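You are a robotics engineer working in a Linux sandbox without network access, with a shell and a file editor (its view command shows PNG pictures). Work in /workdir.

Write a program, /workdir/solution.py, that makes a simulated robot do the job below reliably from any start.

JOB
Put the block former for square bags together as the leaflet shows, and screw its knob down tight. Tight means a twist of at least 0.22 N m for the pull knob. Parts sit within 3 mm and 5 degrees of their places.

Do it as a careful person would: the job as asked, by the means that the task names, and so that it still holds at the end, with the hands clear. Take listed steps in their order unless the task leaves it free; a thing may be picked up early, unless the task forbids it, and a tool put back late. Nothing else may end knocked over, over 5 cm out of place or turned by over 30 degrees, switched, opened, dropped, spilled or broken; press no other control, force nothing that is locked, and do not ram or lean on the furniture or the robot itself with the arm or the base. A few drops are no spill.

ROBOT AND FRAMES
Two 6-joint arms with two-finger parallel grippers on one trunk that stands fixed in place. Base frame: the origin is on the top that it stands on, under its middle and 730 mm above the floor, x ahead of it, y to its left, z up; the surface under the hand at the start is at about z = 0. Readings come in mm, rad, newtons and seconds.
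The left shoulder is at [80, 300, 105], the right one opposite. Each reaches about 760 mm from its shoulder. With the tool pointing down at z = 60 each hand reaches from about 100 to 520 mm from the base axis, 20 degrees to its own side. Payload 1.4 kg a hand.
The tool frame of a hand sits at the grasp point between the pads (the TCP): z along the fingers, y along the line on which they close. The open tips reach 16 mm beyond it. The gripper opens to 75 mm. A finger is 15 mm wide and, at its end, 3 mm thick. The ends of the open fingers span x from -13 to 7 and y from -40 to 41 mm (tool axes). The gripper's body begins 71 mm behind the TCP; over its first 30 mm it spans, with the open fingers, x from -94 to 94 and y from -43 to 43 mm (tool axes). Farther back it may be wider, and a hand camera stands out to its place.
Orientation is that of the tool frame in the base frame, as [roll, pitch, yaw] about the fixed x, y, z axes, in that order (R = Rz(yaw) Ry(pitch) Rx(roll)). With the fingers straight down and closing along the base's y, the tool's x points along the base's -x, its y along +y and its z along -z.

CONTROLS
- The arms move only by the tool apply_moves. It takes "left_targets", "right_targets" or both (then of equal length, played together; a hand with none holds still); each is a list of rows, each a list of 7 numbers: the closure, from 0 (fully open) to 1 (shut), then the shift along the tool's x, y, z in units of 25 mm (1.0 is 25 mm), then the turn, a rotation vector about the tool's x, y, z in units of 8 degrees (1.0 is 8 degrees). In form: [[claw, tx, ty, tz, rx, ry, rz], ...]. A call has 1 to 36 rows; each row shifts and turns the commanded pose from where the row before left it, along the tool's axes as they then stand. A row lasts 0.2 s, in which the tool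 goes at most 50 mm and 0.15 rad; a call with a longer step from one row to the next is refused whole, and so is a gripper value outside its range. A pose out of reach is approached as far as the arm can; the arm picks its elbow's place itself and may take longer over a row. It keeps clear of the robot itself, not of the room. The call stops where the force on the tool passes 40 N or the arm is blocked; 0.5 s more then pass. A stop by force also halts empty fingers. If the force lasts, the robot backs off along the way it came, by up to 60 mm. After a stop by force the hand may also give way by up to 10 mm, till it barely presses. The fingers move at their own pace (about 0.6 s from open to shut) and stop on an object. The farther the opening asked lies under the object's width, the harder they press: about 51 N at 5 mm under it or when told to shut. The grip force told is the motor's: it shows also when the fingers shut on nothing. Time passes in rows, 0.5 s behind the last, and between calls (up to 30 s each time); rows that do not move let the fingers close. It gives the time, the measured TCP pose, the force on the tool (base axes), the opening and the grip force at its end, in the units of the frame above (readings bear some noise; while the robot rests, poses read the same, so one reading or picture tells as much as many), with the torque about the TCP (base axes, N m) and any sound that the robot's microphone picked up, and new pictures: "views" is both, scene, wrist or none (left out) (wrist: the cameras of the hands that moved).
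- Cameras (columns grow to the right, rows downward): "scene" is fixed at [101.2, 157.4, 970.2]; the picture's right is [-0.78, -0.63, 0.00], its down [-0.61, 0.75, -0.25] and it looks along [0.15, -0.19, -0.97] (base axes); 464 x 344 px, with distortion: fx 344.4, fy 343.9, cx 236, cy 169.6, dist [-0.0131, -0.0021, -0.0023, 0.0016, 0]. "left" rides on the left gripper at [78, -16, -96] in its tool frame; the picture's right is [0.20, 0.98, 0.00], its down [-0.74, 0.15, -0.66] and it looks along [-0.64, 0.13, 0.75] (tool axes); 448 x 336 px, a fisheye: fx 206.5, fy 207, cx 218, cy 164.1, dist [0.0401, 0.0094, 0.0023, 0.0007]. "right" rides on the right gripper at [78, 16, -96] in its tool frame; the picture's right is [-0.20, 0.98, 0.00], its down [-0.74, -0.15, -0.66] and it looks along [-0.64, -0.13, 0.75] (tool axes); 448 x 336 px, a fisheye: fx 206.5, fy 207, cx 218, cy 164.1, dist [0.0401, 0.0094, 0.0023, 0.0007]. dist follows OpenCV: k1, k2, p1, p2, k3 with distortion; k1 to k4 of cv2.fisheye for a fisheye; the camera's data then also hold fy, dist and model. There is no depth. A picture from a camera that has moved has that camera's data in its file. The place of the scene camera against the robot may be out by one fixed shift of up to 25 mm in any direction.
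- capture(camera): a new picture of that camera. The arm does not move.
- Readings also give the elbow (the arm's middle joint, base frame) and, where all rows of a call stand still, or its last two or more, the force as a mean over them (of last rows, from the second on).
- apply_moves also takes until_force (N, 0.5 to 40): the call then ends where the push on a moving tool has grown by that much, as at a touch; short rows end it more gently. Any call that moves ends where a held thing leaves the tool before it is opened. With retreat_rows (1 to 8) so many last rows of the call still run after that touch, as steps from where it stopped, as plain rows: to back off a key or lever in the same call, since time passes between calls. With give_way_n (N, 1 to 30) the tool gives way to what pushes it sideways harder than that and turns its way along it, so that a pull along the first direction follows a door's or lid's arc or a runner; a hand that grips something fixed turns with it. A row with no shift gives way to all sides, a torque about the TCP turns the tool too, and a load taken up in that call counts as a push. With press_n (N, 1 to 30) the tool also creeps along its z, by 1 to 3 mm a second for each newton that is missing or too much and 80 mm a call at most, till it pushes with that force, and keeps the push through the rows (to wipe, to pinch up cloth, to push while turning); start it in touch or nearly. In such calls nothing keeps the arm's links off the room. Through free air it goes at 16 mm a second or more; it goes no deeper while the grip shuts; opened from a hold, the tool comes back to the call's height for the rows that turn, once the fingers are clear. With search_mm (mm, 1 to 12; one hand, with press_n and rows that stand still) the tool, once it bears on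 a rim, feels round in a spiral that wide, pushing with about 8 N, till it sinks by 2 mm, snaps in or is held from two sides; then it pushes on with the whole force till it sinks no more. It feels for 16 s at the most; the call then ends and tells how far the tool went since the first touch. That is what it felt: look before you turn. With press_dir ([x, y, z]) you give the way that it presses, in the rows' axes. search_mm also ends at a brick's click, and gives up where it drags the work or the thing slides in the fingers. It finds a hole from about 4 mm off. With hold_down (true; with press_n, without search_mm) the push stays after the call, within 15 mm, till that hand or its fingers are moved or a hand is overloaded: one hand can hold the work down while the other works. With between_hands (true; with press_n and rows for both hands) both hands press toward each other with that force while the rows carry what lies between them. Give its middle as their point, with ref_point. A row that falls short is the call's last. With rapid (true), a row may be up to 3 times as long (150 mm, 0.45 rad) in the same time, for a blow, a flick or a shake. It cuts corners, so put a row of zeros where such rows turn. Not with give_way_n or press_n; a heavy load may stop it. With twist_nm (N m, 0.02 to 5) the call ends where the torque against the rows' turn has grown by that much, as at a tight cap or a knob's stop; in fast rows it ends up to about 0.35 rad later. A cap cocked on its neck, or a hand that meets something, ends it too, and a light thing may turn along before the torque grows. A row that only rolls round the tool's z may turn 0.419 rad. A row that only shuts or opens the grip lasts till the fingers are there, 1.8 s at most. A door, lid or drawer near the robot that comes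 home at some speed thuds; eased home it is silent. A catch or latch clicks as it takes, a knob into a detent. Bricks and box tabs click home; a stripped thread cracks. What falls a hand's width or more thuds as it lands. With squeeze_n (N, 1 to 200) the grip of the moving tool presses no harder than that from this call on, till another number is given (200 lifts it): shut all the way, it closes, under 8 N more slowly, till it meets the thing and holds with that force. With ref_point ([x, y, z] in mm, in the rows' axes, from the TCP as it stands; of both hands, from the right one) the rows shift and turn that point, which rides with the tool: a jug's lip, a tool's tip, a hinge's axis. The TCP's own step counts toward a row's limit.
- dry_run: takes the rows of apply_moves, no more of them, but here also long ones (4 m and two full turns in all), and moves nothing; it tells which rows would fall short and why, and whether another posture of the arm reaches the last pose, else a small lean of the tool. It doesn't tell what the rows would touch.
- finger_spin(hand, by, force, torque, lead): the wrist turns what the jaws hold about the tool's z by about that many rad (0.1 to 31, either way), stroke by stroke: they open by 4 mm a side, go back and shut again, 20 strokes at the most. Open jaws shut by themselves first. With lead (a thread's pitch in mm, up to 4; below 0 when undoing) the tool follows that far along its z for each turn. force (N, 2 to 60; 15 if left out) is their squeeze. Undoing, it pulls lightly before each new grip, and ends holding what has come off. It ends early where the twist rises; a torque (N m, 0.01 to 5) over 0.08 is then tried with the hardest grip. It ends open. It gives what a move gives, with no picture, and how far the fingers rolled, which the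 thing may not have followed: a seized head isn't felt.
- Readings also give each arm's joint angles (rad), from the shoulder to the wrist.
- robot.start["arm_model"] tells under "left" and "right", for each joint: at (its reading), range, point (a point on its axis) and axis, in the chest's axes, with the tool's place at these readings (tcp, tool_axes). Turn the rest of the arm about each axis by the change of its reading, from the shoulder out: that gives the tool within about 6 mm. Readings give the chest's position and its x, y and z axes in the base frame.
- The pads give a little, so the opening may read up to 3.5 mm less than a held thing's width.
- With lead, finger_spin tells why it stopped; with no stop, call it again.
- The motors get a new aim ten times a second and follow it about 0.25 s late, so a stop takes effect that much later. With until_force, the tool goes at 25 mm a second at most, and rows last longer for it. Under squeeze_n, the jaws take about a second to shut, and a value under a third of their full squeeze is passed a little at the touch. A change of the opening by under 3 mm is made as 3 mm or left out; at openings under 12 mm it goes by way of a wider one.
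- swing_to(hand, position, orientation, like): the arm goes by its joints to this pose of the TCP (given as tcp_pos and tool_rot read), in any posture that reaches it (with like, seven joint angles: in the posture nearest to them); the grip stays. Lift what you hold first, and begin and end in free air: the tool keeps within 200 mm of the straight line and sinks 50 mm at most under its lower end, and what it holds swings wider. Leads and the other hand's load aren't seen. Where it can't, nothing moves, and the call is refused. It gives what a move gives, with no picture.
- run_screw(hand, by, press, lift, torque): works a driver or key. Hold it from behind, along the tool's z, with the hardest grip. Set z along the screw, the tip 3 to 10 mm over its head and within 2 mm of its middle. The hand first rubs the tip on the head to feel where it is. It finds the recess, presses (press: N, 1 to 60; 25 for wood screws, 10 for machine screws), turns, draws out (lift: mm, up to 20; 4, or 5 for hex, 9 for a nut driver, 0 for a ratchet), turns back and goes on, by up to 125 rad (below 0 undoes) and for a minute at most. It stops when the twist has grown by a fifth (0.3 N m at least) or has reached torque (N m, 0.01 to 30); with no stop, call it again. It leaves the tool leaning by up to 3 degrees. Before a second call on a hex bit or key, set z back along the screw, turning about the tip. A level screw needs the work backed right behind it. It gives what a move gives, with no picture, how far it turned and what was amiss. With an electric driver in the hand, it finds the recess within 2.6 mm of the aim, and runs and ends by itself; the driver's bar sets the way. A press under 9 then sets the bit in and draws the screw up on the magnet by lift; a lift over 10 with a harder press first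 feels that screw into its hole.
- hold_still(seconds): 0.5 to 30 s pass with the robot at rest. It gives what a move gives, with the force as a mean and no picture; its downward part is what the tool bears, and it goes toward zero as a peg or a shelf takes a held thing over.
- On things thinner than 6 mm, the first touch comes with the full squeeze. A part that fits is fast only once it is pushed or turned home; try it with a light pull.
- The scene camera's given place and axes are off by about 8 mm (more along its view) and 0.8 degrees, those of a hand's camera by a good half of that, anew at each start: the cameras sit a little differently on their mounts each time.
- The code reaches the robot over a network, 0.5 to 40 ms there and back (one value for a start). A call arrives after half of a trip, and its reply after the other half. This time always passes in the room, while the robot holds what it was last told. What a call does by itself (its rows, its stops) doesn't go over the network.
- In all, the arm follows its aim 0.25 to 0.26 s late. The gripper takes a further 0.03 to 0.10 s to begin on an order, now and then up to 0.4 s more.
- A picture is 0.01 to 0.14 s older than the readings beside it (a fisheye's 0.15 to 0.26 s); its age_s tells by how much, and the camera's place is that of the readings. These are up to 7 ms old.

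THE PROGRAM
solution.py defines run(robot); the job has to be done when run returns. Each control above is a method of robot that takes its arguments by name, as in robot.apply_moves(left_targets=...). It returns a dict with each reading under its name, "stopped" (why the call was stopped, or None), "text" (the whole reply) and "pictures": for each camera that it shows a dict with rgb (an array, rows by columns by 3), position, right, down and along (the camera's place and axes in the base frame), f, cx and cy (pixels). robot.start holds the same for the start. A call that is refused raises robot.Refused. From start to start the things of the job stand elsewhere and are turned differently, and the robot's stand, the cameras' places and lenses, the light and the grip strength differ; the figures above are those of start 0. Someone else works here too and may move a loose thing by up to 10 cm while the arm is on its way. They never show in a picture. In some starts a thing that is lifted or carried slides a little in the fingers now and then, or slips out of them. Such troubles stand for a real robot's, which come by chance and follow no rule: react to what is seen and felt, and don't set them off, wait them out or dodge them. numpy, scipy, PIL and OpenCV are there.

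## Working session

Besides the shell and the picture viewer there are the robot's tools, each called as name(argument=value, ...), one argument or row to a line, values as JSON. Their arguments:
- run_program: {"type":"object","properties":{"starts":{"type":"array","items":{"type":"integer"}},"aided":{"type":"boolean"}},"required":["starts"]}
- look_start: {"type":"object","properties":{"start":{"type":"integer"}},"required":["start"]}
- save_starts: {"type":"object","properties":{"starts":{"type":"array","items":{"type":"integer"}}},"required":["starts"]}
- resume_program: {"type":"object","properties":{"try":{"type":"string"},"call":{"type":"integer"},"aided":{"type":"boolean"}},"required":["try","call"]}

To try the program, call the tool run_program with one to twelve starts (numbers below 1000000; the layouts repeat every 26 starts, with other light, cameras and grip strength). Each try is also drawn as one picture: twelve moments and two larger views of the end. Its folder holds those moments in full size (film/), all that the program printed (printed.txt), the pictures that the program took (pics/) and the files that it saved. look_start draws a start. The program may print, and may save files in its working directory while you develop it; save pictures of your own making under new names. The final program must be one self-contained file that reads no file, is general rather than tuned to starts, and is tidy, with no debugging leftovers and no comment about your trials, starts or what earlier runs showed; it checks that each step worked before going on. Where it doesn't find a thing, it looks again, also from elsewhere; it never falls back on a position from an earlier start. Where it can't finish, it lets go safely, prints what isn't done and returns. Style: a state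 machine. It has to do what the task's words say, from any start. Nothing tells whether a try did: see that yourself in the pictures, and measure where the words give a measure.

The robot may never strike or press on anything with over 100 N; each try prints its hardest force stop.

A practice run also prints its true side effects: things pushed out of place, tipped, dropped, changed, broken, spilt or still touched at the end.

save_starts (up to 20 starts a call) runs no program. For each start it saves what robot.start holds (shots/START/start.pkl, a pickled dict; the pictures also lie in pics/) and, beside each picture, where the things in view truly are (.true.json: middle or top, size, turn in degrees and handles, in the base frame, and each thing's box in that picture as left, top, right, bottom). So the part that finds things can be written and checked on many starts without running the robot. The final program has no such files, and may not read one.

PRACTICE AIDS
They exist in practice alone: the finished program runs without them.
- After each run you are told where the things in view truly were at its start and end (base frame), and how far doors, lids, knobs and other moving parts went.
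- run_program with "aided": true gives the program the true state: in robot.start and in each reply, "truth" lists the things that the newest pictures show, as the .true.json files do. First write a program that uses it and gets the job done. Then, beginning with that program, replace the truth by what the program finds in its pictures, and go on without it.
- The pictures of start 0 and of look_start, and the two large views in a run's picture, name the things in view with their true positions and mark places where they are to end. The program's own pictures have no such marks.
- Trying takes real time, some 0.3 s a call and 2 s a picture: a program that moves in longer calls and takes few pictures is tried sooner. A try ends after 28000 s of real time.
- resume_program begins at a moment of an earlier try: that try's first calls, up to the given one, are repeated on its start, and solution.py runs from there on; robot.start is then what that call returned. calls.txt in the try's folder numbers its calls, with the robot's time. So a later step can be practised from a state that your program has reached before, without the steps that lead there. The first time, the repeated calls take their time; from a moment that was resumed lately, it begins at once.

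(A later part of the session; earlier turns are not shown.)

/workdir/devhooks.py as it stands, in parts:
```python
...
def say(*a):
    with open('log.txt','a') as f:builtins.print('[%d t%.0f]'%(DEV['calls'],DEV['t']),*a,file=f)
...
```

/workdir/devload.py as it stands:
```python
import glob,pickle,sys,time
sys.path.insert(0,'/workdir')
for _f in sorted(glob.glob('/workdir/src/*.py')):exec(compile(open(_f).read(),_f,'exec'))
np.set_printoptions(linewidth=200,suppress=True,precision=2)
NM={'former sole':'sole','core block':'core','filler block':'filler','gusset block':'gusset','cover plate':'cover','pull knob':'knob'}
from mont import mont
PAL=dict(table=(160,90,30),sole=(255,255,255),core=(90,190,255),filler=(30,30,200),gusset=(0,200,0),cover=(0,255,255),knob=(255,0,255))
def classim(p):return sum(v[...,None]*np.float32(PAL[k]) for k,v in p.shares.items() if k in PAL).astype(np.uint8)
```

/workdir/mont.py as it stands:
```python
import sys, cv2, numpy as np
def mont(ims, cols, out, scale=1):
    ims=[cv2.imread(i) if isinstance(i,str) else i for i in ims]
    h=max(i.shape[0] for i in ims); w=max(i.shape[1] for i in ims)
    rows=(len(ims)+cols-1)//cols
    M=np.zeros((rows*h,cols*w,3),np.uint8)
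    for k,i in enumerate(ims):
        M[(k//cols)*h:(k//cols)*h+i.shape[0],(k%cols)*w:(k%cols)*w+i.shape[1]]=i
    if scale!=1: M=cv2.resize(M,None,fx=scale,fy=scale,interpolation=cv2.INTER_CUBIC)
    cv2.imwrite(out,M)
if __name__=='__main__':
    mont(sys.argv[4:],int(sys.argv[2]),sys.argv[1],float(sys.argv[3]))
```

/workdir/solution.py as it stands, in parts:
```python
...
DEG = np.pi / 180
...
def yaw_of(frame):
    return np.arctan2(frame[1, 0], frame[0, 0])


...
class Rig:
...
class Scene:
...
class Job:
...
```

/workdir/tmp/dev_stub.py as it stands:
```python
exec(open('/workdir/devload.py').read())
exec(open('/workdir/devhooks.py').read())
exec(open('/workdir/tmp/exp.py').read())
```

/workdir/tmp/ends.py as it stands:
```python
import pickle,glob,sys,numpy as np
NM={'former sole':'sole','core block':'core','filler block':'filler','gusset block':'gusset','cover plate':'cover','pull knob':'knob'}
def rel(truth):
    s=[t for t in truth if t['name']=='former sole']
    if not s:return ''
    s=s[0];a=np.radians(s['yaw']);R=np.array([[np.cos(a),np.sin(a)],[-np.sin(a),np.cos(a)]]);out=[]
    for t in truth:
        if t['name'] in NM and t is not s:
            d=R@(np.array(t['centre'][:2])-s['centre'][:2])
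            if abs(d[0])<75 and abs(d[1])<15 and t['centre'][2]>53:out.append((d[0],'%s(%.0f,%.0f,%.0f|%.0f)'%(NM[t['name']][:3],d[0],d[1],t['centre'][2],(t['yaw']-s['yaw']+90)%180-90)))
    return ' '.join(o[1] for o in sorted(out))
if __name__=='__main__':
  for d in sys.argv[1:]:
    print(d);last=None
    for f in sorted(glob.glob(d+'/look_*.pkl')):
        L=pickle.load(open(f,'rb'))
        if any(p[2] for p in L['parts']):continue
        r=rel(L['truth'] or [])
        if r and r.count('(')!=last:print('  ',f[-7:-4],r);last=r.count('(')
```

View /workdir/runs/053_start220/film.png

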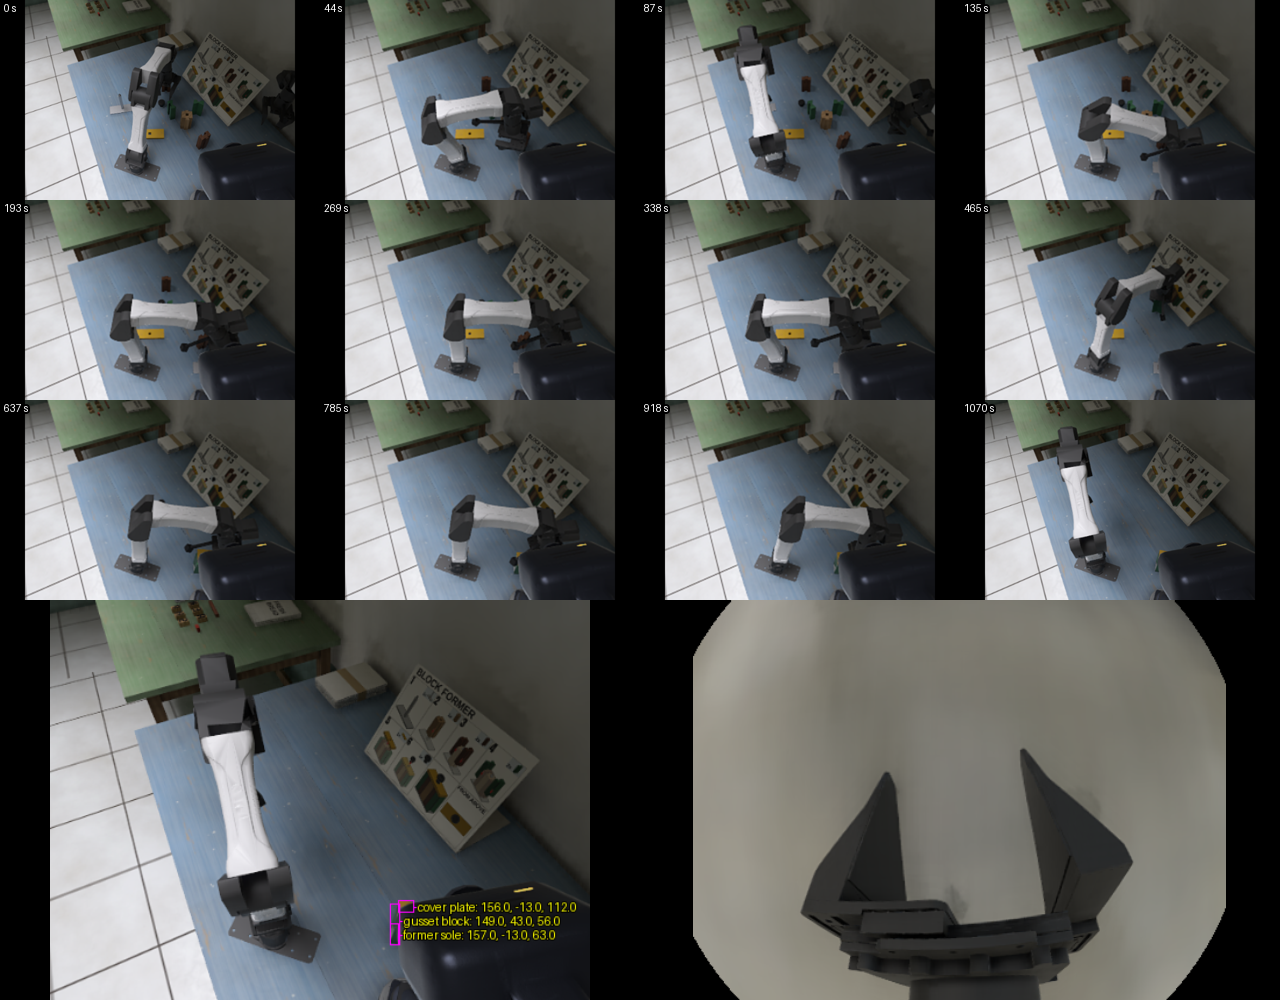

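```bash
cd /workdir; head -70 runs/053_start220/calls.txt | awk '{printf "%s:%s:%s ", $1,$2,$4}'; echo; ls runs/053_start220/pics/*.png | awk -F/ '{print $NF}' | head -40 | tr '\n' ' '; cat devhooks.py
```

```text
1:4.4:apply_moves 2:8.0:apply_moves 3:8.9:apply_moves 4:9.6:apply_moves 5:11.6:apply_moves 6:12.3:apply_moves 7:14.3:apply_moves 8:15.4:apply_moves 9:16.1:apply_moves 10:18.1:apply_moves 11:18.8:apply_moves 12:20.8:apply_moves 13:32.7:swing_to 14:34.9:apply_moves 15:35.6:swing_to 16:37.8:apply_moves 17:38.5:apply_moves 18:44.2:apply_moves 19:44.9:apply_moves 20:50.9:apply_moves 21:51.6:apply_moves 22:55.0:apply_moves 23:55.7:apply_moves 24:58.5:apply_moves 25:59.2:apply_moves 26:61.7:apply_moves 27:62.5:apply_moves 28:65.8:apply_moves 29:66.5:apply_moves 30:70.6:apply_moves 31:71.3:apply_moves 32:75.2:apply_moves 33:75.9:apply_moves 34:78.1:apply_moves 35:78.8:apply_moves 36:81.2:apply_moves 37:81.9:swing_to 38:87.3:apply_moves 39:88.0:apply_moves 40:98.3:apply_moves 41:99.4:apply_moves 42:103.4:apply_moves 43:104.1:apply_moves 44:106.6:dry_run 45:107.8:apply_moves 46:108.9:apply_moves 47:109.6:apply_moves 48:111.0:apply_moves 49:112.2:apply_moves 50:113.5:apply_moves 51:114.6:apply_moves 52:115.7:apply_moves 53:117.2:apply_moves 54:118.5:apply_moves 55:119.2:apply_moves 56:127.5:apply_moves 57:130.0:apply_moves 58:130.7:apply_moves 59:132.1:apply_moves 60:133.4:apply_moves 61:134.6:apply_moves 62:135.7:apply_moves 63:136.6:apply_moves 64:137.7:apply_moves 65:139.8:apply_moves 66:140.5:apply_moves 67:141.9:apply_moves 68:146.3:apply_moves 69:147.0:apply_moves 70:153.9:dry_run 
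000_left.png 000_right.png 000_scene.png 005_left.png 007_left.png 011_right.png 013_right.png 022_left.png 025_left.png 028_left.png 030_left.png 033_left.png 035_left.png 038_right.png 040_right.png 043_right.png 046_right.png 051_right.png 056_left.png 061_left.png 071_left.png 075_left.png 084_left.png 088_left.png 093_left.png 102_left.png 105_left.png 107_left.png 114_left.png 131_left.png 135_left.png 139_left.png 143_left.png 152_left.png 154_left.png 156_left.png 171_left.png 174_left.png 188_left.png 192_left.png import os,builtins
_T0=time.time();_LAY=pickle.load(open('/workdir/tmp/layouts.pkl','rb'))
DEV=dict(n=0,truth=None,t=0,calls=0,save=True,verbose=True)
def say(*a):
    with open('log.txt','a') as f:builtins.print('[%d t%.0f]'%(DEV['calls'],DEV['t']),*a,file=f)
def print(*a):say('>>',*a)
_call=Rig.call
def call(self,control,**k):
    r=_call(self,control,**k);DEV['calls']+=1;DEV['t']=r['t'];DEV['last']=r
    if r.get('pictures') and r.get('truth') is not None:DEV['truth']=r['truth']
    if 'out of reach' in r['text']:say('REACH',[l for l in r['text'].split('\n') if 'reach' in l])
    if r['stopped'] or r.get('sound') or r.get('sounds') or 'heard' in r['text'] or 'sound' in r['text']:say('REPLY',control,r['stopped'],[l for l in r['text'].split('\n') if 'heard' in l])
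    return r
Rig.call=call
_follow=Scene.follow;_locate=Sight.locate
def locate(self,*a,**k):
    m=_locate(self,*a,**k);DEV['m']=m;return m
Sight.locate=locate
def follow(self,sight,part,cs):
    DEV['m']=None;res=_follow(self,sight,part,cs);m=DEV['m']
    if m is not None and (part.holder or part.seat or m.range<260):DEV.setdefault('log',[]).append('%s%s%s s%.2f c%.2f u%.0f'%(part.kind[:3],'*' if part.holder else '=' if part.seat else '','' if part.sight is sight else ' FAIL',m.support,m.colour,m.surprise))
    return res
Scene.follow=follow
_admit=Scene.admit
def admit(self,sight,kind,m,cs):
    b=list(self.parts);_admit(self,sight,kind,m,cs);p=self.parts[-1]
    if p.match is m:DEV.setdefault('log',[]).append('%s %s%s up%s s%.2f c%.2f r%.0f'%('RE' if p in b else 'NEW',kind[:3],p.middle().round().astype(int).tolist(),p.frame[2,:3].round(1).tolist(),m.support,m.colour,m.range))
Scene.admit=admit
_forget=Scene.forget
def forget(self,part):say('  FORGET',part.kind,part.middle().round(),part.seat);_forget(self,part)
Scene.forget=forget
_ff=Scene.find_former
def find_former(self,s,cs,*a):
    b=self.seated['sole'].frame;_ff(self,s,cs,*a)
    if b is not self.seated['sole'].frame or not self.former_in(s):say('  FIND_FORMER',self.former_in(s),step_between(b,self.seated['sole'].frame)*[1,1,1,57,57,57])
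Scene.find_former=find_former
_look=Scene.look;_pic=Arm.picture
def picture(self):
    p=_pic(self);DEV['pic']=p;return p
Arm.picture=picture
def draw(scene,s,rgb):
    im=cv2.resize(np.ascontiguousarray(rgb[...,::-1]),None,fx=2,fy=2,interpolation=cv2.INTER_CUBIC)
    im=np.clip(im*min(2.5,140/max(np.median(im),1)),0,255).astype(np.uint8)
    for p in scene.parts:
        v=EdgeView(s,p.shape,s.frame_of(p),scene.bodies(s,p)+[s.own_hand()])
        for x in v.pixels:cv2.circle(im,tuple(int(round((c*2+.5)*4)) for c in x),4,(0,255,0) if p.sight is s else (0,0,255),-1,cv2.LINE_AA,2)
    return im
def look(self,arm,search=False):
    DEV['log']=[];s=_look(self,arm,search);DEV['n']+=1
    if DEV['save']:cv2.imwrite('dbg_%03d.jpg'%DEV['n'],draw(self,s,DEV['pic']['rgb']),[cv2.IMWRITE_JPEG_QUALITY,85])
    extra=''
    if DEV.get('dump',True):pickle.dump(dict(pic=DEV['pic'],cast=arm.cast,opening=arm.opening,mount=arm.mount(),camera=s.camera(),parts=[(p.kind,s.frame_of(p),p.holder is arm,p.seat,p.sight is s) for p in self.parts],truth=DEV['truth']),open('look_%03d.pkl'%DEV['n'],'wb'))
    if arm.load is not None and DEV['truth'] and JOB.move.seat not in(None,'sole') and SEATS[JOB.move.seat].anchor in self.seated:
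        an=self.seated[SEATS[JOB.move.seat].anchor]
        def tr(p):
            c=[t for t in DEV['truth'] if NM.get(t['name'])==p.kind]
            return min(c,key=lambda t:length(p.middle()-t['centre'])) if c else None
        a,b=tr(an),tr(arm.load)
        if a and b and length((arm.load.middle()-an.middle())[:2])<130:
            Rm=an.frame[:3,:3].T;dy=a['yaw']*DEG-yaw_of(an.frame);Rt=Rm@rotation((0,0,-wrap(dy,SYMMETRY[an.kind])))
            extra='est %s yaw %.1f | true %s yaw %.0f tilt %s'%((Rm@(arm.load.middle()-an.middle())).round(1),wrap(yaw_of(arm.load.where())-yaw_of(an.frame),np.pi)/DEG,(Rt@(np.array(b['centre'])-a['centre'])).round(1),(b['yaw']-a['yaw']+90)%180-90,b['tilt'])
    if DEV['verbose']:say('look',DEV['n'],arm.side[0],', '.join(DEV['log']),extra)
    return s
Scene.look=look
_settle=Arm.settle
def settle(self,goal,tol,point):
    DEV['gl']=[];DEV['point']=point;_settle(self,goal,tol,point)
    if DEV['verbose']:say('  settle miss %.1f'%self.miss(goal,point),' '.join('%g,%g,%g'%tuple(g) for g in DEV['gl']))
Arm.settle=settle
_creep=Arm.creep;_glide=Arm.glide
def glide(self,goal,*a,**k):
    _glide(self,goal,*a,**k);p=DEV.get('point',np.zeros(3));DEV.setdefault('gl',[]).append((carry(self.tool(),p)-carry(self.tool(goal),p)).round(1).tolist())
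Arm.glide=glide
def creep(self,poses,point=np.zeros(3),*a,**k):
    DEV['gl']=[];DEV['point']=point;r=_creep(self,poses,point,*a,**k)
    if DEV['verbose']:say('  creep',r,len(poses),' '.join('%g,%g,%g'%tuple(g) for g in DEV['gl']))
    return r
Arm.creep=creep
_send=Arm.send;JL=[]
def send(self,rows,**k):
    b=self.joints;r=_send(self,rows,**k);JL.append(dict(side=self.side,before=b,after=self.joints,cmd=self.chain.solve(self.command),rows=len(rows),load=self.load and self.load.kind,tau=self.chain.gravity(self.joints),call=DEV['calls'],force=r[self.side+'_force'],moment=r[self.side+'_moment']));return r
Arm.send=send

import types
_mod=types.ModuleType('devjob');sys.modules['devjob']=_mod
for _k,_v in list(globals().items()):
    if isinstance(_v,type) and _k in('Job','Rig','Arm','Chain','Belief','Scene','Part','Planner','Shape','Grasp','Move','Shove','Seat','Match','EdgeView','Picture','Sight'):
        _v.__module__='devjob';setattr(_mod,_k,_v)
class _P(pickle.Pickler):
    def persistent_id(self,o):
        if o is DEV.get('robot'):return 'robot'
        if isinstance(o,Sight):return 'none'
        if isinstance(o,Picture):return 'overview'
        if isinstance(o,Shape):
            for k,v in SHAPES.items():
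                if v is o:return 'shape:'+k
class _U(pickle.Unpickler):
    def persistent_load(self,i):
        if i.startswith('shape:'):return SHAPES[i[6:]]
        if i=='overview':return Picture(DEV['overview'],colour_cast(DEV['overview']['rgb']))
        return DEV['robot'] if i=='robot' else None
def load_job(name,call,robot=None,st='*'):
    DEV['robot']=robot or object();f=sorted(glob.glob('/workdir/runs/%s/job_%03d_*_%s.pkl'%(name,call,st)))[-1 if st=='*' else 0]
    DEV['overview']=pickle.load(open('/workdir/runs/%s/overview.pkl'%name,'rb'))
    job,state,n=_U(open(f,'rb')).load();DEV['calls']=call;DEV['n']=n
    job.askew=dict(job.askew or {});job.scene.__dict__.setdefault('leaflet_margin',12.0);job.scene.__dict__.setdefault('puzzled',False);job.planner.__dict__.setdefault('cramped',None);job.planner.__dict__.setdefault('tried_spots',[])
    for k,v in list(job.planner.shunned.items()):
        if np.size(v)!=len(grasps_for(k[0])):del job.planner.shunned[k]
    for a in job.rig.arms:a.__dict__.setdefault('checked',True)
    if not hasattr(job.rig,'seeing'):
        job.rig.seeing=job.rig.arms
        for a in job.rig.arms:a.dazzled=False
    return job,getattr(job,state)
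_step=Job.step
def step(self,state):
    DEV['steps']=DEV.get('steps',0)+1
    if state.__name__!='survey':_P(open('job_%03d_%03d_%s.pkl'%(DEV['calls'],DEV['steps'],state.__name__),'wb')).dump((self,state.__name__,DEV['n']))
    if DEV['verbose']:say('STATE',state.__name__)
    nxt=_step(self,state);n=state.__name__
    if n=='insert' and self.arm.load:say('  inserted',self.part.kind,'left %.1f'%self.height_left(),'misses',self.misses)
    if n in('release','inspect','tighten') and self.scene.seated:say('  MISFIT',' '.join('%s%s'%(k[:1]+SEATS[k].kind[:3],self.scene.misfit(k).round(1).tolist()) for k in self.scene.seated if k!='sole'),'| TRUE',rel(DEV['truth'] or []))
    if n in('wind','tighten'):say('  wound %.0f twist %.2f'%(self.wound/DEG,self.twist))
    return nxt
exec(open('/workdir/tmp/ends.py').read().split("if __name__")[0])
Job.step=step
def begin(robot):
    global JOB
    DEV['robot']=robot
    if robot.start['t']>0.5:
        name,call,st=open('/workdir/tmp/resume.txt').read().split()[:3];JOB,state=load_job(name,int(call),robot,st)
    else:
        JOB=Job(robot);state=JOB.survey;DEV['overview']=robot.start['pictures']['scene']
    pickle.dump(DEV['overview'],open('overview.pkl','wb'))
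    return JOB,state
def run(robot):
    job,state=begin(robot)
    try:job.run(state)
    except Exception:
        import traceback;say('CRASH',traceback.format_exc());raise
    finally:pickle.dump(JL,open('joints.pkl','wb'))
    say('real %.0f s cpu %.0f'%(time.time()-_T0,time.process_time()))
```

```bash
cd /workdir && cat src/g_scene.py | sed -n 1,330p
```

```text
# ----------------------------------------------------------------------------
# What is on the table, as the hand cameras show it
# ----------------------------------------------------------------------------
ON_TABLE = spread_of((0, 0, 0.1), (0.05, 0.05, 0))
ANY_POSE = spread_of(15, 10)
IN_HAND = spread_of((2.0, 0.5, 2.0), (0.7, 2.0, 0.7))
# Ever wilder guesses of how a held part has moved: mm down, mm aside, degrees of swing, and their doubt
SLIPS = [((0, 3, 6, 10), (0,), (0,), 1), ((-4, 0, 5, 10, 16), (-6, 0, 6), range(-24, 25, 8), 4),
         ((0, 8), (0,), range(-96, 97, 8), 4)]
TABLE_CELLS = np.array([[(x, y, 0.0) for y in range(-800, 800, 10)] for x in range(-100, 900, 10)])
CLUTTER_HEIGHT, LEAFLET_MARGIN = 42.0, 12.0
# Half the size of the plate on which an arm stands
MOUNTING_PLATE = np.array([44.0, 104.0, 10.0])


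def doubt_on_table(mm, degrees):
    return ON_TABLE + spread_of((mm, mm, 0), (0, 0, degrees))


def lattice(step, count):
    """Level points round the origin, so many steps to each side."""
    return np.array(at_height(itertools.product(step * np.arange(-count, count + 1), repeat=2), 0.0))


def both(matrix):
    return np.kron(np.eye(2), matrix)


def widened(depth, size):
    """The pixels at which a depth map shows something, and those round them."""
    return cv2.dilate(np.uint8(np.isfinite(depth)), np.ones((size, size))) > 0


def footprint_gap(shape, frame, points):
    """How far, seen from above, points lie outside a shape's bounding box."""
    local = carry(inverse(frame), points * (1, 1, 0) + UP * carry(frame, shape.centre)[2])
    return np.linalg.norm(np.maximum(np.maximum(shape.low - local, local - shape.high), 0), axis=-1)


class Part:
    """A part whose pose is kept in the base frame, or in the tool frame of the arm that holds it."""

    def __init__(self, kind, frame):
        self.kind, self.shape, self.frame = kind, SHAPES[kind], frame
        self.holder, self.seat = None, None
        self.trust, self.nearest, self.sight, self.match = 0, np.inf, None, None

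    def correct(self, step):
        self.frame = pose(self.frame[:3, 3] + step[:3], rotation(step[3:]) @ self.frame[:3, :3])

    def where(self):
        return self.frame if self.holder is None else self.holder.tool() @ self.frame

    def middle(self):
        return carry(self.where(), self.shape.centre)


class Sight(Picture):
    """A picture from a hand camera, with the arm's joints at that moment."""

    def __init__(self, arm, data):
        super().__init__(data, arm.cast)
        self.arm, self.joints = arm, arm.joints
        self.explanations, self.former_missed, self.up = {}, False, self.camera()[2, :3]
        self.hand = hand_shape(round(arm.opening * 2) / 2)
        self.hand_depth = self.depth_map([self.own_hand()])
        self.open_view = self.usable & ~widened(self.hand_depth, 5)

    def camera(self):
        return self.arm.tool(self.joints) @ self.arm.mount()

    def own_hand(self):
        return self.hand, inverse(self.arm.mount())

    def frame_of(self, part):
        if part.holder is self.arm:
            return inverse(self.arm.mount()) @ part.frame
        return inverse(self.camera()) @ part.where()

    def camera_slopes(self):
        """How the camera moves, in its own axes, with each of the arm's errors."""
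        camera, errors, slopes = self.camera(), self.arm.errors, []
        for index in range(len(errors)):
            errors[index] += 1e-4
            slopes.append(step_between(camera, self.camera()) / 1e-4)
            errors[index] -= 1e-4
        return np.array(slopes).T

    def slopes(self, frame, camera_slopes, part=None, in_hand=False):
        """How a thing seen at this pose moves, in its own axes, with all that the filter estimates."""
        slopes = np.zeros((6, len(self.arm.rig.belief.spread)))
        moved = np.vstack([camera_slopes[:3] + np.cross(camera_slopes[3:].T, frame[:3, 3]).T, camera_slopes[3:]])
        used = MOUNT if in_hand else slice(None)
        slopes[:, self.arm.slot[used]] = -(both(frame[:3, :3].T) @ moved)[:, used]
        if part is not None:
            slopes[:, part.slot] = both(part.frame[:3, :3].T)
        return slopes

    def patches(self, kind, ignored=False):
        """Area and middle of each patch that has a part's colour."""
        mask = np.uint8((self.shares[kind] > 0.5) & self.open_view & np.logical_not(ignored))
        _, _, stats, centres = cv2.connectedComponentsWithStats(cv2.morphologyEx(mask, cv2.MORPH_OPEN, np.ones((3, 3))))
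        areas = stats[1:, cv2.CC_STAT_AREA]
        return [(area, tuple(centre.round())) for area, centre in zip(areas, centres[1:]) if area > 30]

    def agreement(self, kind, window=slice(None)):
        """1 where a part's colour shows, -1 where the table does, and a little under 0 for anything else."""
        return 1.25 * self.shares[kind][window] - 0.75 * self.shares['table'][window] - 0.25

    def overlay(self, kind, frame, hidden, reach):
        """Slide a part's silhouette over its colour: best score, its pixel shift, and the share in view."""
        window, depth = self.silhouette(SHAPES[kind], frame, reach + 4)
        body = np.isfinite(depth)
        if body.sum() < 12:
            return 0.0, np.zeros(2), 0.0
        ring = widened(depth, 7) & ~body
        if kind == 'sole':  # only its upward faces are grey; the others mirror the table
            above = self.pixel_rays[window][body] * depth[body, None] + self.up
            body[body] = SHAPES[kind].distance(carry(inverse(frame), above)) > 0.5
        body = cv2.erode(body.astype(np.uint8), np.ones((3, 3))) > 0
        shown = self.usable[window] & (hidden[window] > np.where(np.isfinite(depth), depth, depth.min()) - 2)
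        scores = sum(cv2.matchTemplate(np.float32(np.pad(gain * shown, reach)), np.float32(mask), cv2.TM_CCORR)
                     for gain, mask in ((self.agreement(kind, window), body), (-0.6 * self.shares[kind][window], ring)))
        row, column = np.unravel_index(scores.argmax(), scores.shape)
        return scores.max(), np.array([column, row]) - reach, (body & shown).sum()

    def locate(self, kind, guesses, spread, others, tries=1, slide=True):
        """The best match for a part, starting from those of the guessed poses that fit its colour best."""
        shape = SHAPES[kind]
        hidden = np.minimum(self.hand_depth, self.depth_map(others, self.window(shape, guesses[0], 60)))
        starts = []
        for guess in guesses:
            moves = np.vstack([edge_slopes(self, guess, shape.centre[None], normal[None])[0] for normal in np.eye(2)])
            doubt = moves @ spread @ moves.T
            reach = int(min(40, 3 * np.sqrt(np.trace(doubt))))
            score, moved, _ = self.overlay(kind, guess, hidden, reach * (slide and reach > 2))
            starts.append((score, guess, guess @ nudge(spread @ moves.T @ np.linalg.solve(doubt, moved))))
        starts.sort(key=lambda start: -start[0])
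        reaches = (5, 3, 2, 2) if reach > 2 else (3, 2, 2)
        best = None
        for _, guess, start in starts[:tries]:
            match = Match(self, shape, guess, spread, start, others + [self.own_hand()], reaches)
            score, _, match.area = self.overlay(kind, match.frame, hidden, 0)
            match.colour = score / max(match.area, 1)
            match.merit = match.support + 0.5 * match.colour - 0.002 * match.surprise
            if best is None or match.merit > best.merit:
                best = match
        return best


class Scene:
    def __init__(self, rig):
        self.rig, self.belief = rig, rig.belief
        self.parts, self.seated, self.sights = [], {}, []
        self.leaflet, self.leaflet_margin, self.wall = None, LEAFLET_MARGIN, None
        self.shaken = self.puzzled = False
        self.bare = np.zeros(TABLE_CELLS.shape[:2], bool)
        self.cluttered = ~self.bare
        overview = rig.robot.start['pictures']['scene']
        self.overview = Picture(overview, colour_cast(overview['rgb']))

    def bodies(self, sight, without=None):
        """All known things but one, in the frame of a camera."""
        bodies = [(part.shape, sight.frame_of(part)) for part in self.parts if part is not without]
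        if self.leaflet is not None:
            bodies.append((LEAFLET, inverse(sight.camera()) @ self.leaflet))
        other = sight.arm.other
        return bodies + [(hand_shape(round(other.opening)), inverse(sight.camera()) @ other.tool())]

    def loose(self, kind=None):
        return [part for part in self.parts if not part.holder and not part.seat and kind in (None, part.kind)]

    def free_seats(self, kind=None):
        return [name for name, seat in SEATS.items() if name not in self.seated and kind in (None, seat.kind)]

    def missing(self):
        """The kinds of which fewer parts are known than the former needs."""
        return list(collections.Counter(seat.kind for seat in SEATS.values())
                    - collections.Counter(part.kind for part in self.parts))

    def doubtful_seats(self):
        """The seats into which a lost part may have dropped, with the pose that it would have there."""
        return [(name, self.seated['sole'].frame @ SEATS[name].place) for name in self.free_seats()
                if SEATS[name].kind in self.missing() and SEATS[name].anchor in self.seated]

    def misfit(self, name):
        """How far a seated part is from its place on the sole: mm aside, mm up, and degrees."""
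        part, place = self.seated[name], self.seated['sole'].frame @ SEATS[name].place
        step = step_between(place, most_like(part.kind, part.frame, place))
        return np.array([length(step[:2]), step[2], length(step[3:]) / DEG])

    def look(self, arm, search=False):
        sight = Sight(arm, arm.picture())
        arm.checked = arm.checked or not arm.load and self.measure_mount(sight)
        self.study(sight, search or bool(self.missing()))
        return sight

    def forget(self, part):
        self.parts = [other for other in self.parts if other is not part]
        self.seated.pop(part.seat, None)
        part.seat = part.sight = None

    def take(self, part, arm, spot):
        """The jaws have shut on this spot of a part, which squares it up between them."""
        frame = inverse(arm.tool()) @ part.frame
        nearest = frame[:3, np.abs(frame[1, :3]).argmax()]
        square = np.cross(nearest * np.sign(nearest[1]), (0, 1, 0))
        frame = pose(matrix=rotation(square)) @ frame
        part.frame = shift(y=-carry(frame, spot)[1]) @ frame
        self.seated.pop(part.seat, None)
        part.holder, part.seat, arm.load = arm, None, part
        self.belief.fade(part.slot, 0, 1.5 * IN_HAND)

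    def let_go(self, arm, seat=None):
        """The part in the hand now rests on the table, or in the named seat."""
        part, arm.load = arm.load, None
        part.frame = shift(z=SEATS[seat].place[2, 3] if seat else 0.0) @ at_rest(part.kind, part.where())
        part.holder, part.seat, part.nearest = None, seat, np.inf
        self.belief.fade(part.slot, 0, doubt_on_table(6, 4))
        if seat:
            self.seated[seat] = part

    def jostle(self, mm, degrees):
        """The former may have been pushed as a whole, and its parts within their play."""
        self.belief.fade(self.seated['sole'].slot, 1, doubt_on_table(mm, degrees))
        for name, seat in SEATS.items():
            if name in self.seated and seat.anchor:
                part, anchor = self.seated[name], self.seated[seat.anchor]
                place = anchor.frame @ inverse(SEATS[seat.anchor].place) @ seat.place
                step = step_between(place, most_like(part.kind, part.frame, place))
                part.frame = place @ nudge(step * (0.5, 0.5, 1, 0.5, 0.5, 1 if seat.anchor == 'sole' else 0.5))
                slopes = np.eye(6)
                slopes[:3, 3:] = np.cross(np.eye(3), part.frame[:3, 3] - anchor.frame[:3, 3]).T
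                play = spread_of(seat.play[:3], (0.15, 0.15, seat.play[3]))
                self.belief.tie(part.slot, anchor.slot, slopes, both(part.frame[:3, :3]) * play)

    def table_seen(self, sights):
        seen = np.zeros(TABLE_CELLS.shape[:2], bool)
        for sight in [self.overview] + sights:
            pixels = sight.project(carry(inverse(sight.camera()), TABLE_CELLS))
            seen |= sight.inside(pixels) & (sight.look_up(sight.shares['table'], pixels) > 0.7)
        return seen

    def map_table(self, sights):
        """Where no picture shows the bare table or a known thing, something else may be lying."""
        self.bare |= self.table_seen(sights)
        for part in self.loose():
            self.bare |= footprint_gap(part.shape, part.frame, TABLE_CELLS) < 25
        known = (footprint_gap(LEAFLET, self.leaflet, TABLE_CELLS) < 20) | (np.linalg.norm(TABLE_CELLS, axis=-1) < 75)
        for arm in self.rig.arms:
            known |= (np.abs(TABLE_CELLS - arm.chain.base) < MOUNTING_PLATE + 20).all(-1)
        patches = cv2.morphologyEx(np.uint8(~self.bare & ~known), cv2.MORPH_OPEN, np.ones((5, 5)))
        self.cluttered = cv2.dilate(patches, np.ones((7, 7))) > 0

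    def clutter_at(self, points):
        cells = np.round((points[..., :2] - TABLE_CELLS[0, 0, :2]) / 10).astype(int)
        cells = np.clip(cells, 0, np.array(self.cluttered.shape) - 1)
        return self.cluttered[cells[..., 0], cells[..., 1]]

    def measure_mount(self, sight):
        """The outline of the fingers tells how the camera sits on the hand."""
        for _ in range(2):
            hand, guess = sight.own_hand()
            slopes = sight.slopes(guess, sight.camera_slopes(), in_hand=True)
            spread = self.belief.foresee(slopes)
            starts = [shift(x, y) @ guess for x in (-4, 0, 4) for y in (-4, 0, 4)]
            match = max((Match(sight, hand, guess, spread, start, [], (6, 4, 2, 2)) for start in starts),
                        key=lambda match: match.support)
            if match.support > 0.8:
                self.belief.update(slopes, match.information, match.pull)
                sight.hand_depth = sight.depth_map([sight.own_hand()])
                return True
        return False

    def settle_drift(self, sight):
        """The small errors that the arm's model leaves change as the arm moves on."""
        arm = sight.arm
        keep = np.exp(-0.02 - length(sight.joints - arm.looked_from) / 0.6)
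        self.belief.fade(arm.slot[DRIFT], keep, ARM_DOUBT[DRIFT] * np.sqrt(1 - keep ** 2))
        arm.errors[DRIFT] *= keep
        arm.looked_from = sight.joints

    def study(self, sight, search=True):
        """Follow the known parts in a picture, then look in it for others."""
        self.settle_drift(sight)
        camera_slopes = sight.camera_slopes()
        parts = sorted(self.parts, key=lambda part: length(sight.frame_of(part)[:3, 3]))
        missed = [part for part in parts
                  if part.holder in (None, sight.arm) and not self.follow(sight, part, camera_slopes)]
        for part, other in itertools.combinations(self.loose(), 2):
            if part.kind == other.kind and length(part.middle() - other.middle()) < 12:
                self.forget(other)
        if any(part.seat and not self.is_buried(part) for part in missed):
            self.find_former(sight, camera_slopes, self.top_part() in missed or not self.former_in(sight))
            sight.former_missed = not self.former_in(sight)
        if search and self.former_in(sight):
            self.search_seats(sight, camera_slopes)
        while search and self.search(sight, camera_slopes):
            pass

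    def former_in(self, sight):
        return any(part.sight is sight for part in self.seated.values()
                   if part.kind != 'knob' and not self.is_buried(part))

    def is_buried(self, part):
        """Under its blocks only a rim of the sole shows, which mirrors the table's colour."""
        return part.seat == 'sole' and 'first filler' in self.seated

    def follow(self, sight, part, camera_slopes):
        """Correct a part's pose by a picture; False if the part should show there and does not."""
        guess, others = sight.frame_of(part), self.bodies(sight, part)
        points = carry(guess, part.shape.points[::4])
        shown = sight.inside(sight.project(points)) & (hit_distance(points, others + [sight.own_hand()], -1) > 1)
        loose = part.holder is None and part.seat is None
        if shown.mean() < (0.45 if loose else 0.1):
            return True
        slopes = sight.slopes(guess, camera_slopes, part, part.holder is not None)
        if part.holder:
            match = self.match_in_hand(sight, part, slopes, others)
        else:
            spread = self.belief.foresee(slopes)
            match = sight.locate(part.kind, [guess], spread, others, slide=not self.is_buried(part))
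        coloured = match.colour > (0.3 if match.support < 0.85 else -0.05) or self.is_buried(part)
        if match.support > (0.36 if part.holder and part.kind == 'knob' else 0.55) and coloured and match.surprise < 40:
            self.belief.update(slopes, match.information, match.pull_toward(guess))
            part.trust, part.sight, part.match = min(part.trust + 1, 3), sight, match
        elif loose and match.area > 60:
            gone, close = match.colour < -0.1, match.range < 330
            part.trust -= 2 * gone + close + (gone and close)
            if part.trust < 0:
```

```bash
cd /workdir && python3 mont.py tmp/m.png 3 0.95 runs/053_start220/pics/000_scene.png runs/053_start220/pics/000_right.png runs/053_start220/pics/011_right.png runs/053_start220/pics/013_right.png runs/053_start220/pics/005_left.png runs/053_start220/pics/007_left.png  runs/053_start220/pics/022_left.png runs/053_start220/pics/038_right.png runs/053_start220/pics/040_right.png
```

```text
(no output)
```

View /workdir/tmp/m.png

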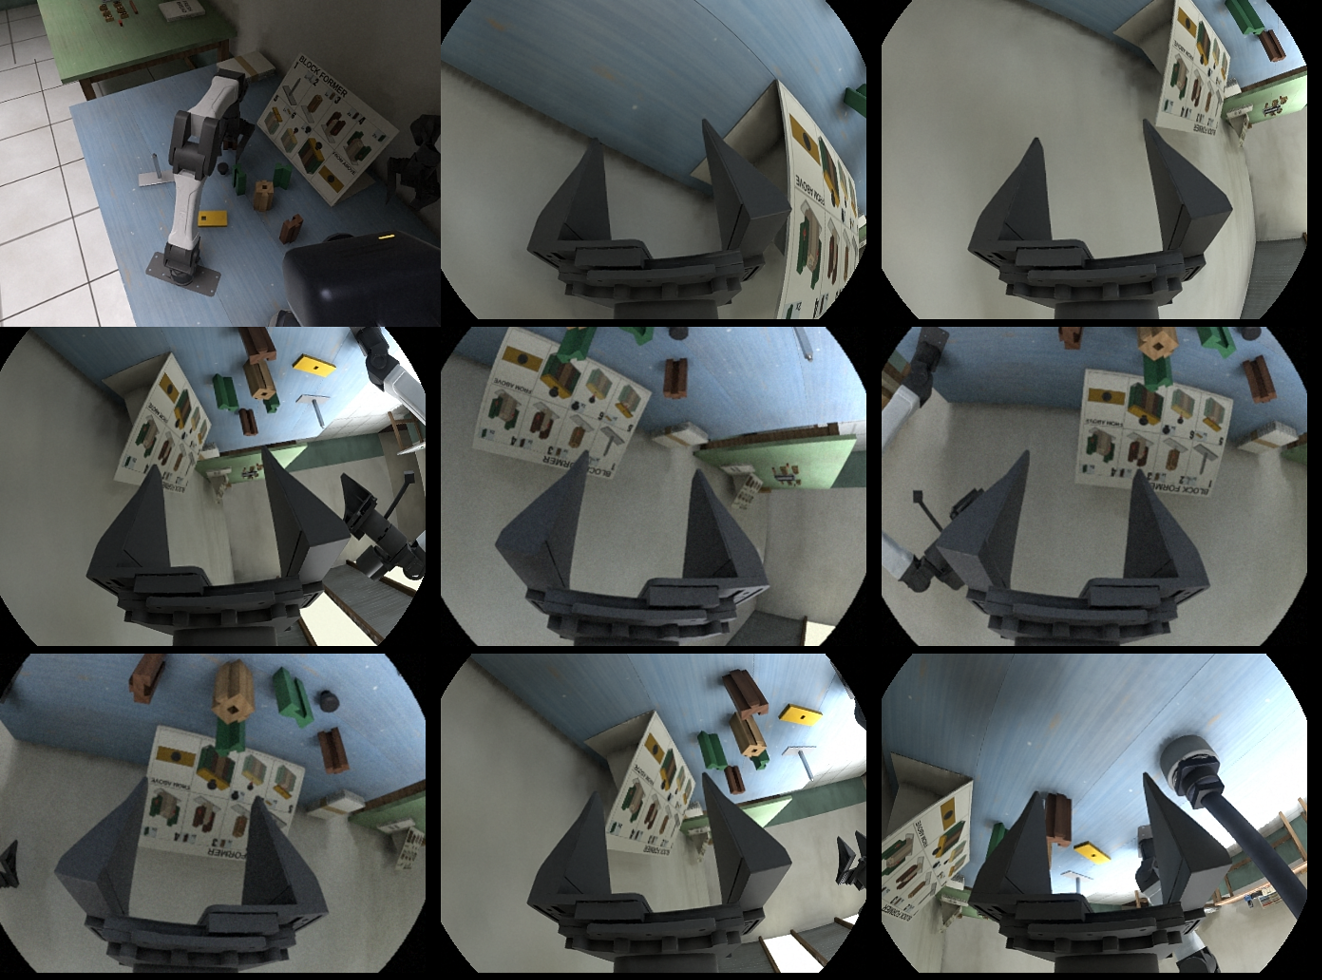

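```bash
cd /workdir && sed -n 330,564p src/g_scene.py
```

```text
            if part.trust < 0:
                self.forget(part)
        return part.sight is sight or match.support > 0.45 and match.colour > 0.8

    def top_part(self):
        return next(self.seated[name] for name in ('cover', 'core', 'sole') if name in self.seated)

    def former_fit(self, sight, gains, moved, shifts):
        """For the former, moved so and then by each shift: its pixels of the right colour, in view, and in all."""
        camera = sight.camera()
        bodies = [(part.shape, inverse(camera) @ moved @ part.frame) for part in self.seated.values()]
        middle = carry(bodies[0][1], FORMER.centre)
        rays = middle + lattice(7.0, 18)[:, :2] @ np.linalg.svd(middle[None])[2][1:]
        depths = np.array([hit_distance(rays, [body]) for body in bodies])
        hit = np.isfinite(depths.min(0))
        rays, owners, points = rays[hit], depths.argmin(0)[hit], rays[hit] * depths.min(0)[hit, None]
        areas = (7.0 * sight.focal[0]) ** 2 * length(middle) / np.linalg.norm(rays, axis=1) ** 3
        areas *= (owners > 0) | (np.abs(carry(camera, points)[:, 2] - PLATE_HEIGHT) < 1)
        shifted = points + (shifts @ camera[:3, :3])[:, None]
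        columns, rows = np.clip(sight.project(shifted).round().astype(int), 0, (sight.width - 1, sight.height - 1)).T
        found = gains[owners[:, None], rows, columns].T
        areas = areas * (points ** 2).sum(1) / (shifted ** 2).sum(2)
        return (areas * [found, found != 0, np.ones(found.shape)]).sum(2)

    def find_former(self, sight, camera_slopes, doubted):
        """The former may have been turned or pushed as a whole: find the least move after which its colours fit."""
        sole, parts = self.seated['sole'].frame, list(self.seated.values())
        others = sight.depth_map([(part.shape, sight.frame_of(part)) for part in self.parts if part.holder])
        gains = np.array([sight.agreement(part.kind) * sight.open_view * np.isinf(others) for part in parts])
        moved, still = np.eye(4), np.zeros((1, 3))
        before, in_view, _ = self.former_fit(sight, gains, moved, still)[:, 0]
        if before > 0.7 * in_view and not doubted:
            return
        for step, angle, count in ((16.0, 12 * DEG, 7), (6.0, 4 * DEG, 3), (2.0, 1.3 * DEG, 3)):
            shifts, options = lattice(step, count), []
            for index in range(-count, count + 1):
                candidate = spun(moved, carry(moved, sole[:3, 3]), index * angle)
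                travel = np.linalg.norm(shifts + carry(candidate, sole[:3, 3]) - sole[:3, 3], axis=1)
                effort = travel + abs(yaw_of(candidate)) / DEG
                scores = self.former_fit(sight, gains, candidate, shifts)[0] * (1 - effort / 600)
                options.append((scores.max(), pose(shifts[scores.argmax()]) @ candidate))
            moved = max(options, key=lambda option: option[0])[1]
        after, in_view, whole = self.former_fit(sight, gains, moved, still)[:, 0]
        needed = np.interp(length(carry(moved, sole[:3, 3]) - sole[:3, 3]), (15, 40), (0.45, 0.7))
        if after > max(0.5 * in_view, before + 0.03 * in_view + 40) and in_view > needed * whole:
            for part in parts:
                part.frame, part.sight = moved @ part.frame, None
            self.jostle(4.0, 3.0)
            for part in parts[::-1]:
                self.follow(sight, part, camera_slopes)

    def match_in_hand(self, sight, part, slopes, others):
        """A held part may have slid or swung between the pads; a wilder guess has to fit clearly better."""
        to_camera, own, best = inverse(sight.arm.mount()), slopes[:, part.slot], None
        down = sight.arm.tool()[:3, :3].T @ -UP * (1, 0, 1)
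        across = np.cross(down, (0, 1, 0))
        for drops, sides, swings, doubt in SLIPS:
            guesses = [to_camera @ pose(drop * down + side * across) @ turn(y=swing * DEG) @ part.frame
                       for drop, side, swing in itertools.product(drops, sides, swings)]
            spread = self.belief.foresee(slopes) + own @ np.diag(doubt * IN_HAND) ** 2 @ own.T
            match = sight.locate(part.kind, guesses, spread, others, tries=4 * doubt, slide=False)
            if best is None or match.merit > best.merit + 0.08:
                best, added = match, doubt * IN_HAND
            if best.support > 0.62:
                break
        self.belief.fade(part.slot, 1, added)
        return best

    def search_seats(self, sight, camera_slopes):
        for name, place in self.doubtful_seats():
            part, doubt = Part(SEATS[name].kind, place), spread_of((2, 2, SEATS[name].play[2] + 1), (0.3, 0.3, 3))
            guess = sight.frame_of(part)
            spread = self.belief.foresee(sight.slopes(guess, camera_slopes)) + np.diag(doubt ** 2)
            match = sight.locate(part.kind, [guess], spread, self.bodies(sight), slide=False)
            if match.area > 150 and match.support > 0.68 and match.colour > 0.5 and match.surprise < 20:
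                part.frame, part.seat, part.sight, part.match = sight.camera() @ match.frame, name, sight, match
                self.belief.enrol(part, doubt)
                self.parts.append(part)
                self.seated[name] = part

    def search(self, sight, camera_slopes):
        """Add the part that best explains a patch of colour which no known part accounts for."""
        sure = [(part.shape, sight.frame_of(part)) for part in self.parts
                if part.holder or part.seat or (part.sight is sight and part.nearest < 1.3 * part.match.range)]
        explained = widened(sight.depth_map(sure), 5)
        if self.shaken:
            leaflet = widened(sight.depth_map([(LEAFLET, inverse(sight.camera()) @ self.leaflet)]), 9)
            sight.shares['sole'] = sight.shares['paper'] * ~leaflet
        found = []
        for kind in filter(self.free_seats, SHAPES):
            for patch in sight.patches(kind, explained):
                if (kind, patch) not in sight.explanations:
                    sight.explanations[kind, patch] = self.best_explanation(sight, kind, patch, camera_slopes)
                match = sight.explanations[kind, patch]
                found += [(match.merit * match.area ** 0.2, kind, patch, match)] if match else []
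        if found:
            _, kind, patch, match = max(found, key=lambda entry: entry[0])
            sight.explanations[kind, patch] = None
            self.admit(sight, kind, match, camera_slopes)
        return bool(found)

    def best_explanation(self, sight, kind, patch, camera_slopes):
        """Parts are taken to stand; once something has gone wrong they may lie, or at last be propped on others."""
        ways = resting_poses(kind, 15)[:None if self.shaken else 1]
        matches = [self.explain(sight, kind, patch, poses, camera_slopes) for poses in ways]
        near = matches[:1] + [match for match in matches[1:] if match and match.range < 520]
        best = max(filter(None, near), key=lambda match: match.merit + 0.04 * (match is matches[0]), default=None)
        if self.puzzled and kind in self.missing() and not (best and best.support > 0.78):
            match = self.explain(sight, kind, patch, propped_poses(kind), camera_slopes, propped=True)
            if match and match.support > 0.72 and not (best and best.merit > match.merit - 0.1):
                return match
        return best

    def explain(self, sight, kind, patch, poses, camera_slopes, propped=False):
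        """A convincing match of a part that rests, in one of these poses, where a patch of its colour is seen."""
        camera, shape, (area, pixel) = sight.camera(), SHAPES[kind], patch
        ray = camera[:3, :3] @ sight.rays(pixel)
        bulk = carry(poses, PLATE_HEIGHT * UP if kind == 'sole' else shape.centre)
        ranges = (bulk[:, 2] - camera[2, 3]) / min(ray[2], -0.01)
        spot = camera[:3, 3] + ray * ranges[0]
        if not self.could_stand_at(spot) or propped and ranges[0] > 400:
            return None
        guesses = [inverse(camera) @ pose(camera[:3, 3] + ray * distance - offset) @ each
                   for each, offset, distance in zip(poses, bulk, ranges)]
        seeming = [np.isfinite(sight.silhouette(shape, guess, 0)[1]).sum() for guess in guesses[:7:3]]
        if not (0.08 if kind == 'sole' and self.shaken else 0.25) * min(seeming) < area < 2.5 * max(seeming):
            return None
        others = [(part.shape, sight.frame_of(part)) for part in self.parts
                  if (part.sight is sight or part.holder) and length((part.middle() - spot)[:2]) > 40]
        seen = self.belief.foresee(sight.slopes(inverse(camera) @ pose(spot), camera_slopes))
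        tilt = np.trace(seen[3:5, 3:5]) / 2
        spread = np.diag((0, 0, seen[2, 2], tilt, tilt, 0) + doubt_on_table(25, 10) ** 2)
        spread = np.diag(ANY_POSE ** 2) if propped else both(poses[0, :3, :3].T) @ spread @ both(poses[0, :3, :3])
        match = sight.locate(kind, guesses, spread, others, tries=60 if propped else 5)
        if match.colour > 0.6 and match.support < 0.78 and not propped:
            match = sight.locate(kind, guesses, spread, others, tries=len(guesses))
        if SYMMETRY[kind] > np.pi:
            facing_away = spun(match.frame, carry(match.frame, shape.centre), np.pi, sight.up)
            other = sight.locate(kind, [facing_away], spread, others, slide=False)
            match = other if other.merit > match.merit else match
        match.propped = propped
        return match if self.is_convincing(sight, kind, match) else None

    def is_convincing(self, sight, kind, match):
        """A good fit, nearly all in the picture, with table round it: the leaflet's drawings have paper."""
        if match.support < 0.62 or match.colour < 0.5:
            return False
        shape, camera = SHAPES[kind], sight.camera()
        whole = sight.inside(sight.project(carry(match.frame, shape.points))).mean()
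        middle, size, angle = cv2.minAreaRect(np.float32(carry(camera @ match.frame, shape.skeleton)[:, :2]))
        corners = at_height(cv2.boxPoints((middle, (size[0] + 20, size[1] + 20), angle)), 0)
        ring = sight.project(carry(inverse(camera), np.vstack([np.linspace(a, b, 6) for a, b in loop(corners)])))
        table, paper = [np.nansum(sight.look_up(sight.shares[name], ring)) for name in ('table', 'paper')]
        return whole > 0.75 and table > max(5, 1.5 * paper) and self.could_stand_at(np.r_[middle, 0])

    def could_stand_at(self, spot):
        robot = [(0, 0)] + [arm.chain.base[:2] for arm in self.rig.arms]
        behind = self.leaflet is not None and (np.abs(carry(inverse(self.leaflet), spot)[:2]) < (195, 80)).all()
        return (-80 < spot[0] < 820 and abs(spot[1]) < 750 and not behind
                and min(length(spot[:2] - point) for point in robot) > 75)

    def admit(self, sight, kind, match, camera_slopes):
        """Enter a newly matched part, unless one that was seen from nearer, or fits better, is in its place."""
        frame, doubt = sight.camera() @ match.frame, ANY_POSE if match.propped else doubt_on_table(30, 15)
        part = Part(kind, frame if match.propped else at_rest(kind, frame))
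        rivals = [other for other in self.parts if length((other.middle() - part.middle())[:2]) < 30]
        for other in rivals:
            if other.sight is sight and other.match.merit > match.merit - 0.02:
                other.nearest = min(other.nearest, other.match.range)
                return
        if any(other.holder or other.seat or other.nearest < 0.9 * match.range for other in rivals):
            return
        same = [other for other in rivals if other.kind == kind]
        before = same[0].frame if same else part.frame
        if same:
            same[0].frame, part = part.frame, same[0]
            self.belief.fade(part.slot, 0, doubt)
        else:
            self.belief.enrol(part, doubt)
        self.parts = [other for other in self.parts if other not in rivals] + [part]
        guess = sight.frame_of(part)
        self.belief.update(sight.slopes(guess, camera_slopes, part), match.information, match.pull_toward(guess))
        part.frame = most_like(kind, part.frame, before)
        part.trust, part.nearest, part.sight, part.match = 1, match.range, sight, match

    def find_leaflet(self, anew=False):
        """Search for the pose at which the leaflet's outline has paper inside and table outside."""
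        rounds = [(35, 12 * DEG, 35)] * anew + [(12, 4 * DEG, 20), (4, 1.3 * DEG, 10)]
        for index, (step, angle, gap) in enumerate(rounds):
            if anew and index == 0:
                axes = np.arange(200, 900, step), np.arange(-700, 700, step), np.arange(-np.pi, np.pi, angle)
            else:
                axes = [middle + size * np.arange(-4, 5) for middle, size in
                        zip((*self.leaflet[:2, 3], yaw_of(self.leaflet)), (step, step, angle))]
            poses = np.stack(np.meshgrid(*axes), -1).reshape(-1, 3)
            batches = np.array_split(poses, len(poses) // 700)
            scores = np.concatenate([self.leaflet_scores(batch, gap) for batch in batches])
            self.leaflet = upright(*poses[scores.argmax()])
        self.find_wall()

    def find_wall(self):
        """The wall rises behind the leaflet, on the nearest line beyond which no table top is seen."""
        seen = cv2.morphologyEx(np.uint8(self.table_seen(self.sights)), cv2.MORPH_OPEN, np.ones((3, 3)))
        table = TABLE_CELLS[seen > 0]
        walls = [self.leaflet @ turn(z=angle * DEG) @ shift(y=depth)
                 for angle in range(-14, 15, 2) for depth in range(60, 200, 8)]
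        self.wall = min(walls, key=lambda wall: (wall[:3, 3] - (250, 0, 0)) @ wall[:3, 1]
                        + 2 * np.sum((table - wall[:3, 3]) @ wall[:3, 1] > 0))

    def leaflet_scores(self, poses, gap):
        slope = (LEAFLET_RIDGE - LEAFLET_FRONT) / length(LEAFLET_RIDGE - LEAFLET_FRONT)
        across, back = np.eye(3)[:2]
        pairs = [(LEAFLET_FRONT + x * across, slope, -back) for x in np.linspace(-170, 170, 7)]
        for side in (across, -across):
            pairs += [(LEAFLET_FRONT + LEAFLET_HALF * side + distance * way, -side, side)
                      for way, distance in ((slope, 50), (slope, 110), (slope, 170), (back, 60), (back, 140))]
        face = [LEAFLET_FRONT + x * across + up * slope for x in np.linspace(-175, 175, 8) for up in (45, 80, 165, 200)]
        groups = [[edge + gap * inward for edge, inward, _ in pairs], [edge + gap * out for edge, _, out in pairs],
                  face, [LEAFLET_FRONT + x * across + up * slope for x, up in LEAFLET_YELLOW]]
        points = np.vstack(groups) @ about(2, poses[:, 2]).transpose(0, 2, 1) + (poses * (1, 1, 0))[:, None]
        scores = 0
        for sight in [self.overview] + self.sights:
            camera = sight.camera()
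            pixels = sight.project(carry(inverse(camera), points))
            inside, outside, printed, spots = np.split(pixels, np.cumsum([len(group) for group in groups[:3]]), 1)
            paper, table = sight.shares['paper'] + sight.shares['knob'], sight.shares['table']
            scores += np.nansum(np.minimum(sight.look_up(paper, inside), sight.look_up(table, outside)), 1)
            scores -= np.nansum(sight.look_up(table, inside), 1) + np.nansum(sight.look_up(table, printed), 1)
            yellow = cv2.dilate(sight.shares['cover'], np.ones((round(0.3 * gap + 3) * 2 + 1,) * 2))
            found = np.nan_to_num(sight.look_up(yellow, spots) - 0.5).sum(1)
            toward = camera[:3, 3] - points[:, -1]
            normals = about(2, poses[:, 2]) @ np.cross(across, slope)
            facing = (toward * normals).sum(1) / np.linalg.norm(toward, axis=1)
            scores += 8 * (facing > 0.15) * found
        return scores
```

```bash
cd /workdir && cp tmp/dev_stub.py solution.py && cat > tmp/exp.py <<'E'
_fw=Scene.find_wall
def find_wall(self,*a,**k):
    r=_fw(self,*a,**k);say('WALL',self.wall[:3,3].round(0),round(yaw_of(self.wall)/DEG,1),'LEAF',self.leaflet[:3,3].round(0),round(yaw_of(self.leaflet)/DEG,1));return r
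Scene.find_wall=find_wall
_c2=Rig.call
def call2(self,control,**k):
    r=_c2(self,control,**k)
    if r['stopped']:say('TEXT',r['text'])
    return r
Rig.call=call2
def plan(self):return None
Job.plan=plan
E
```

```text
(no output)
```

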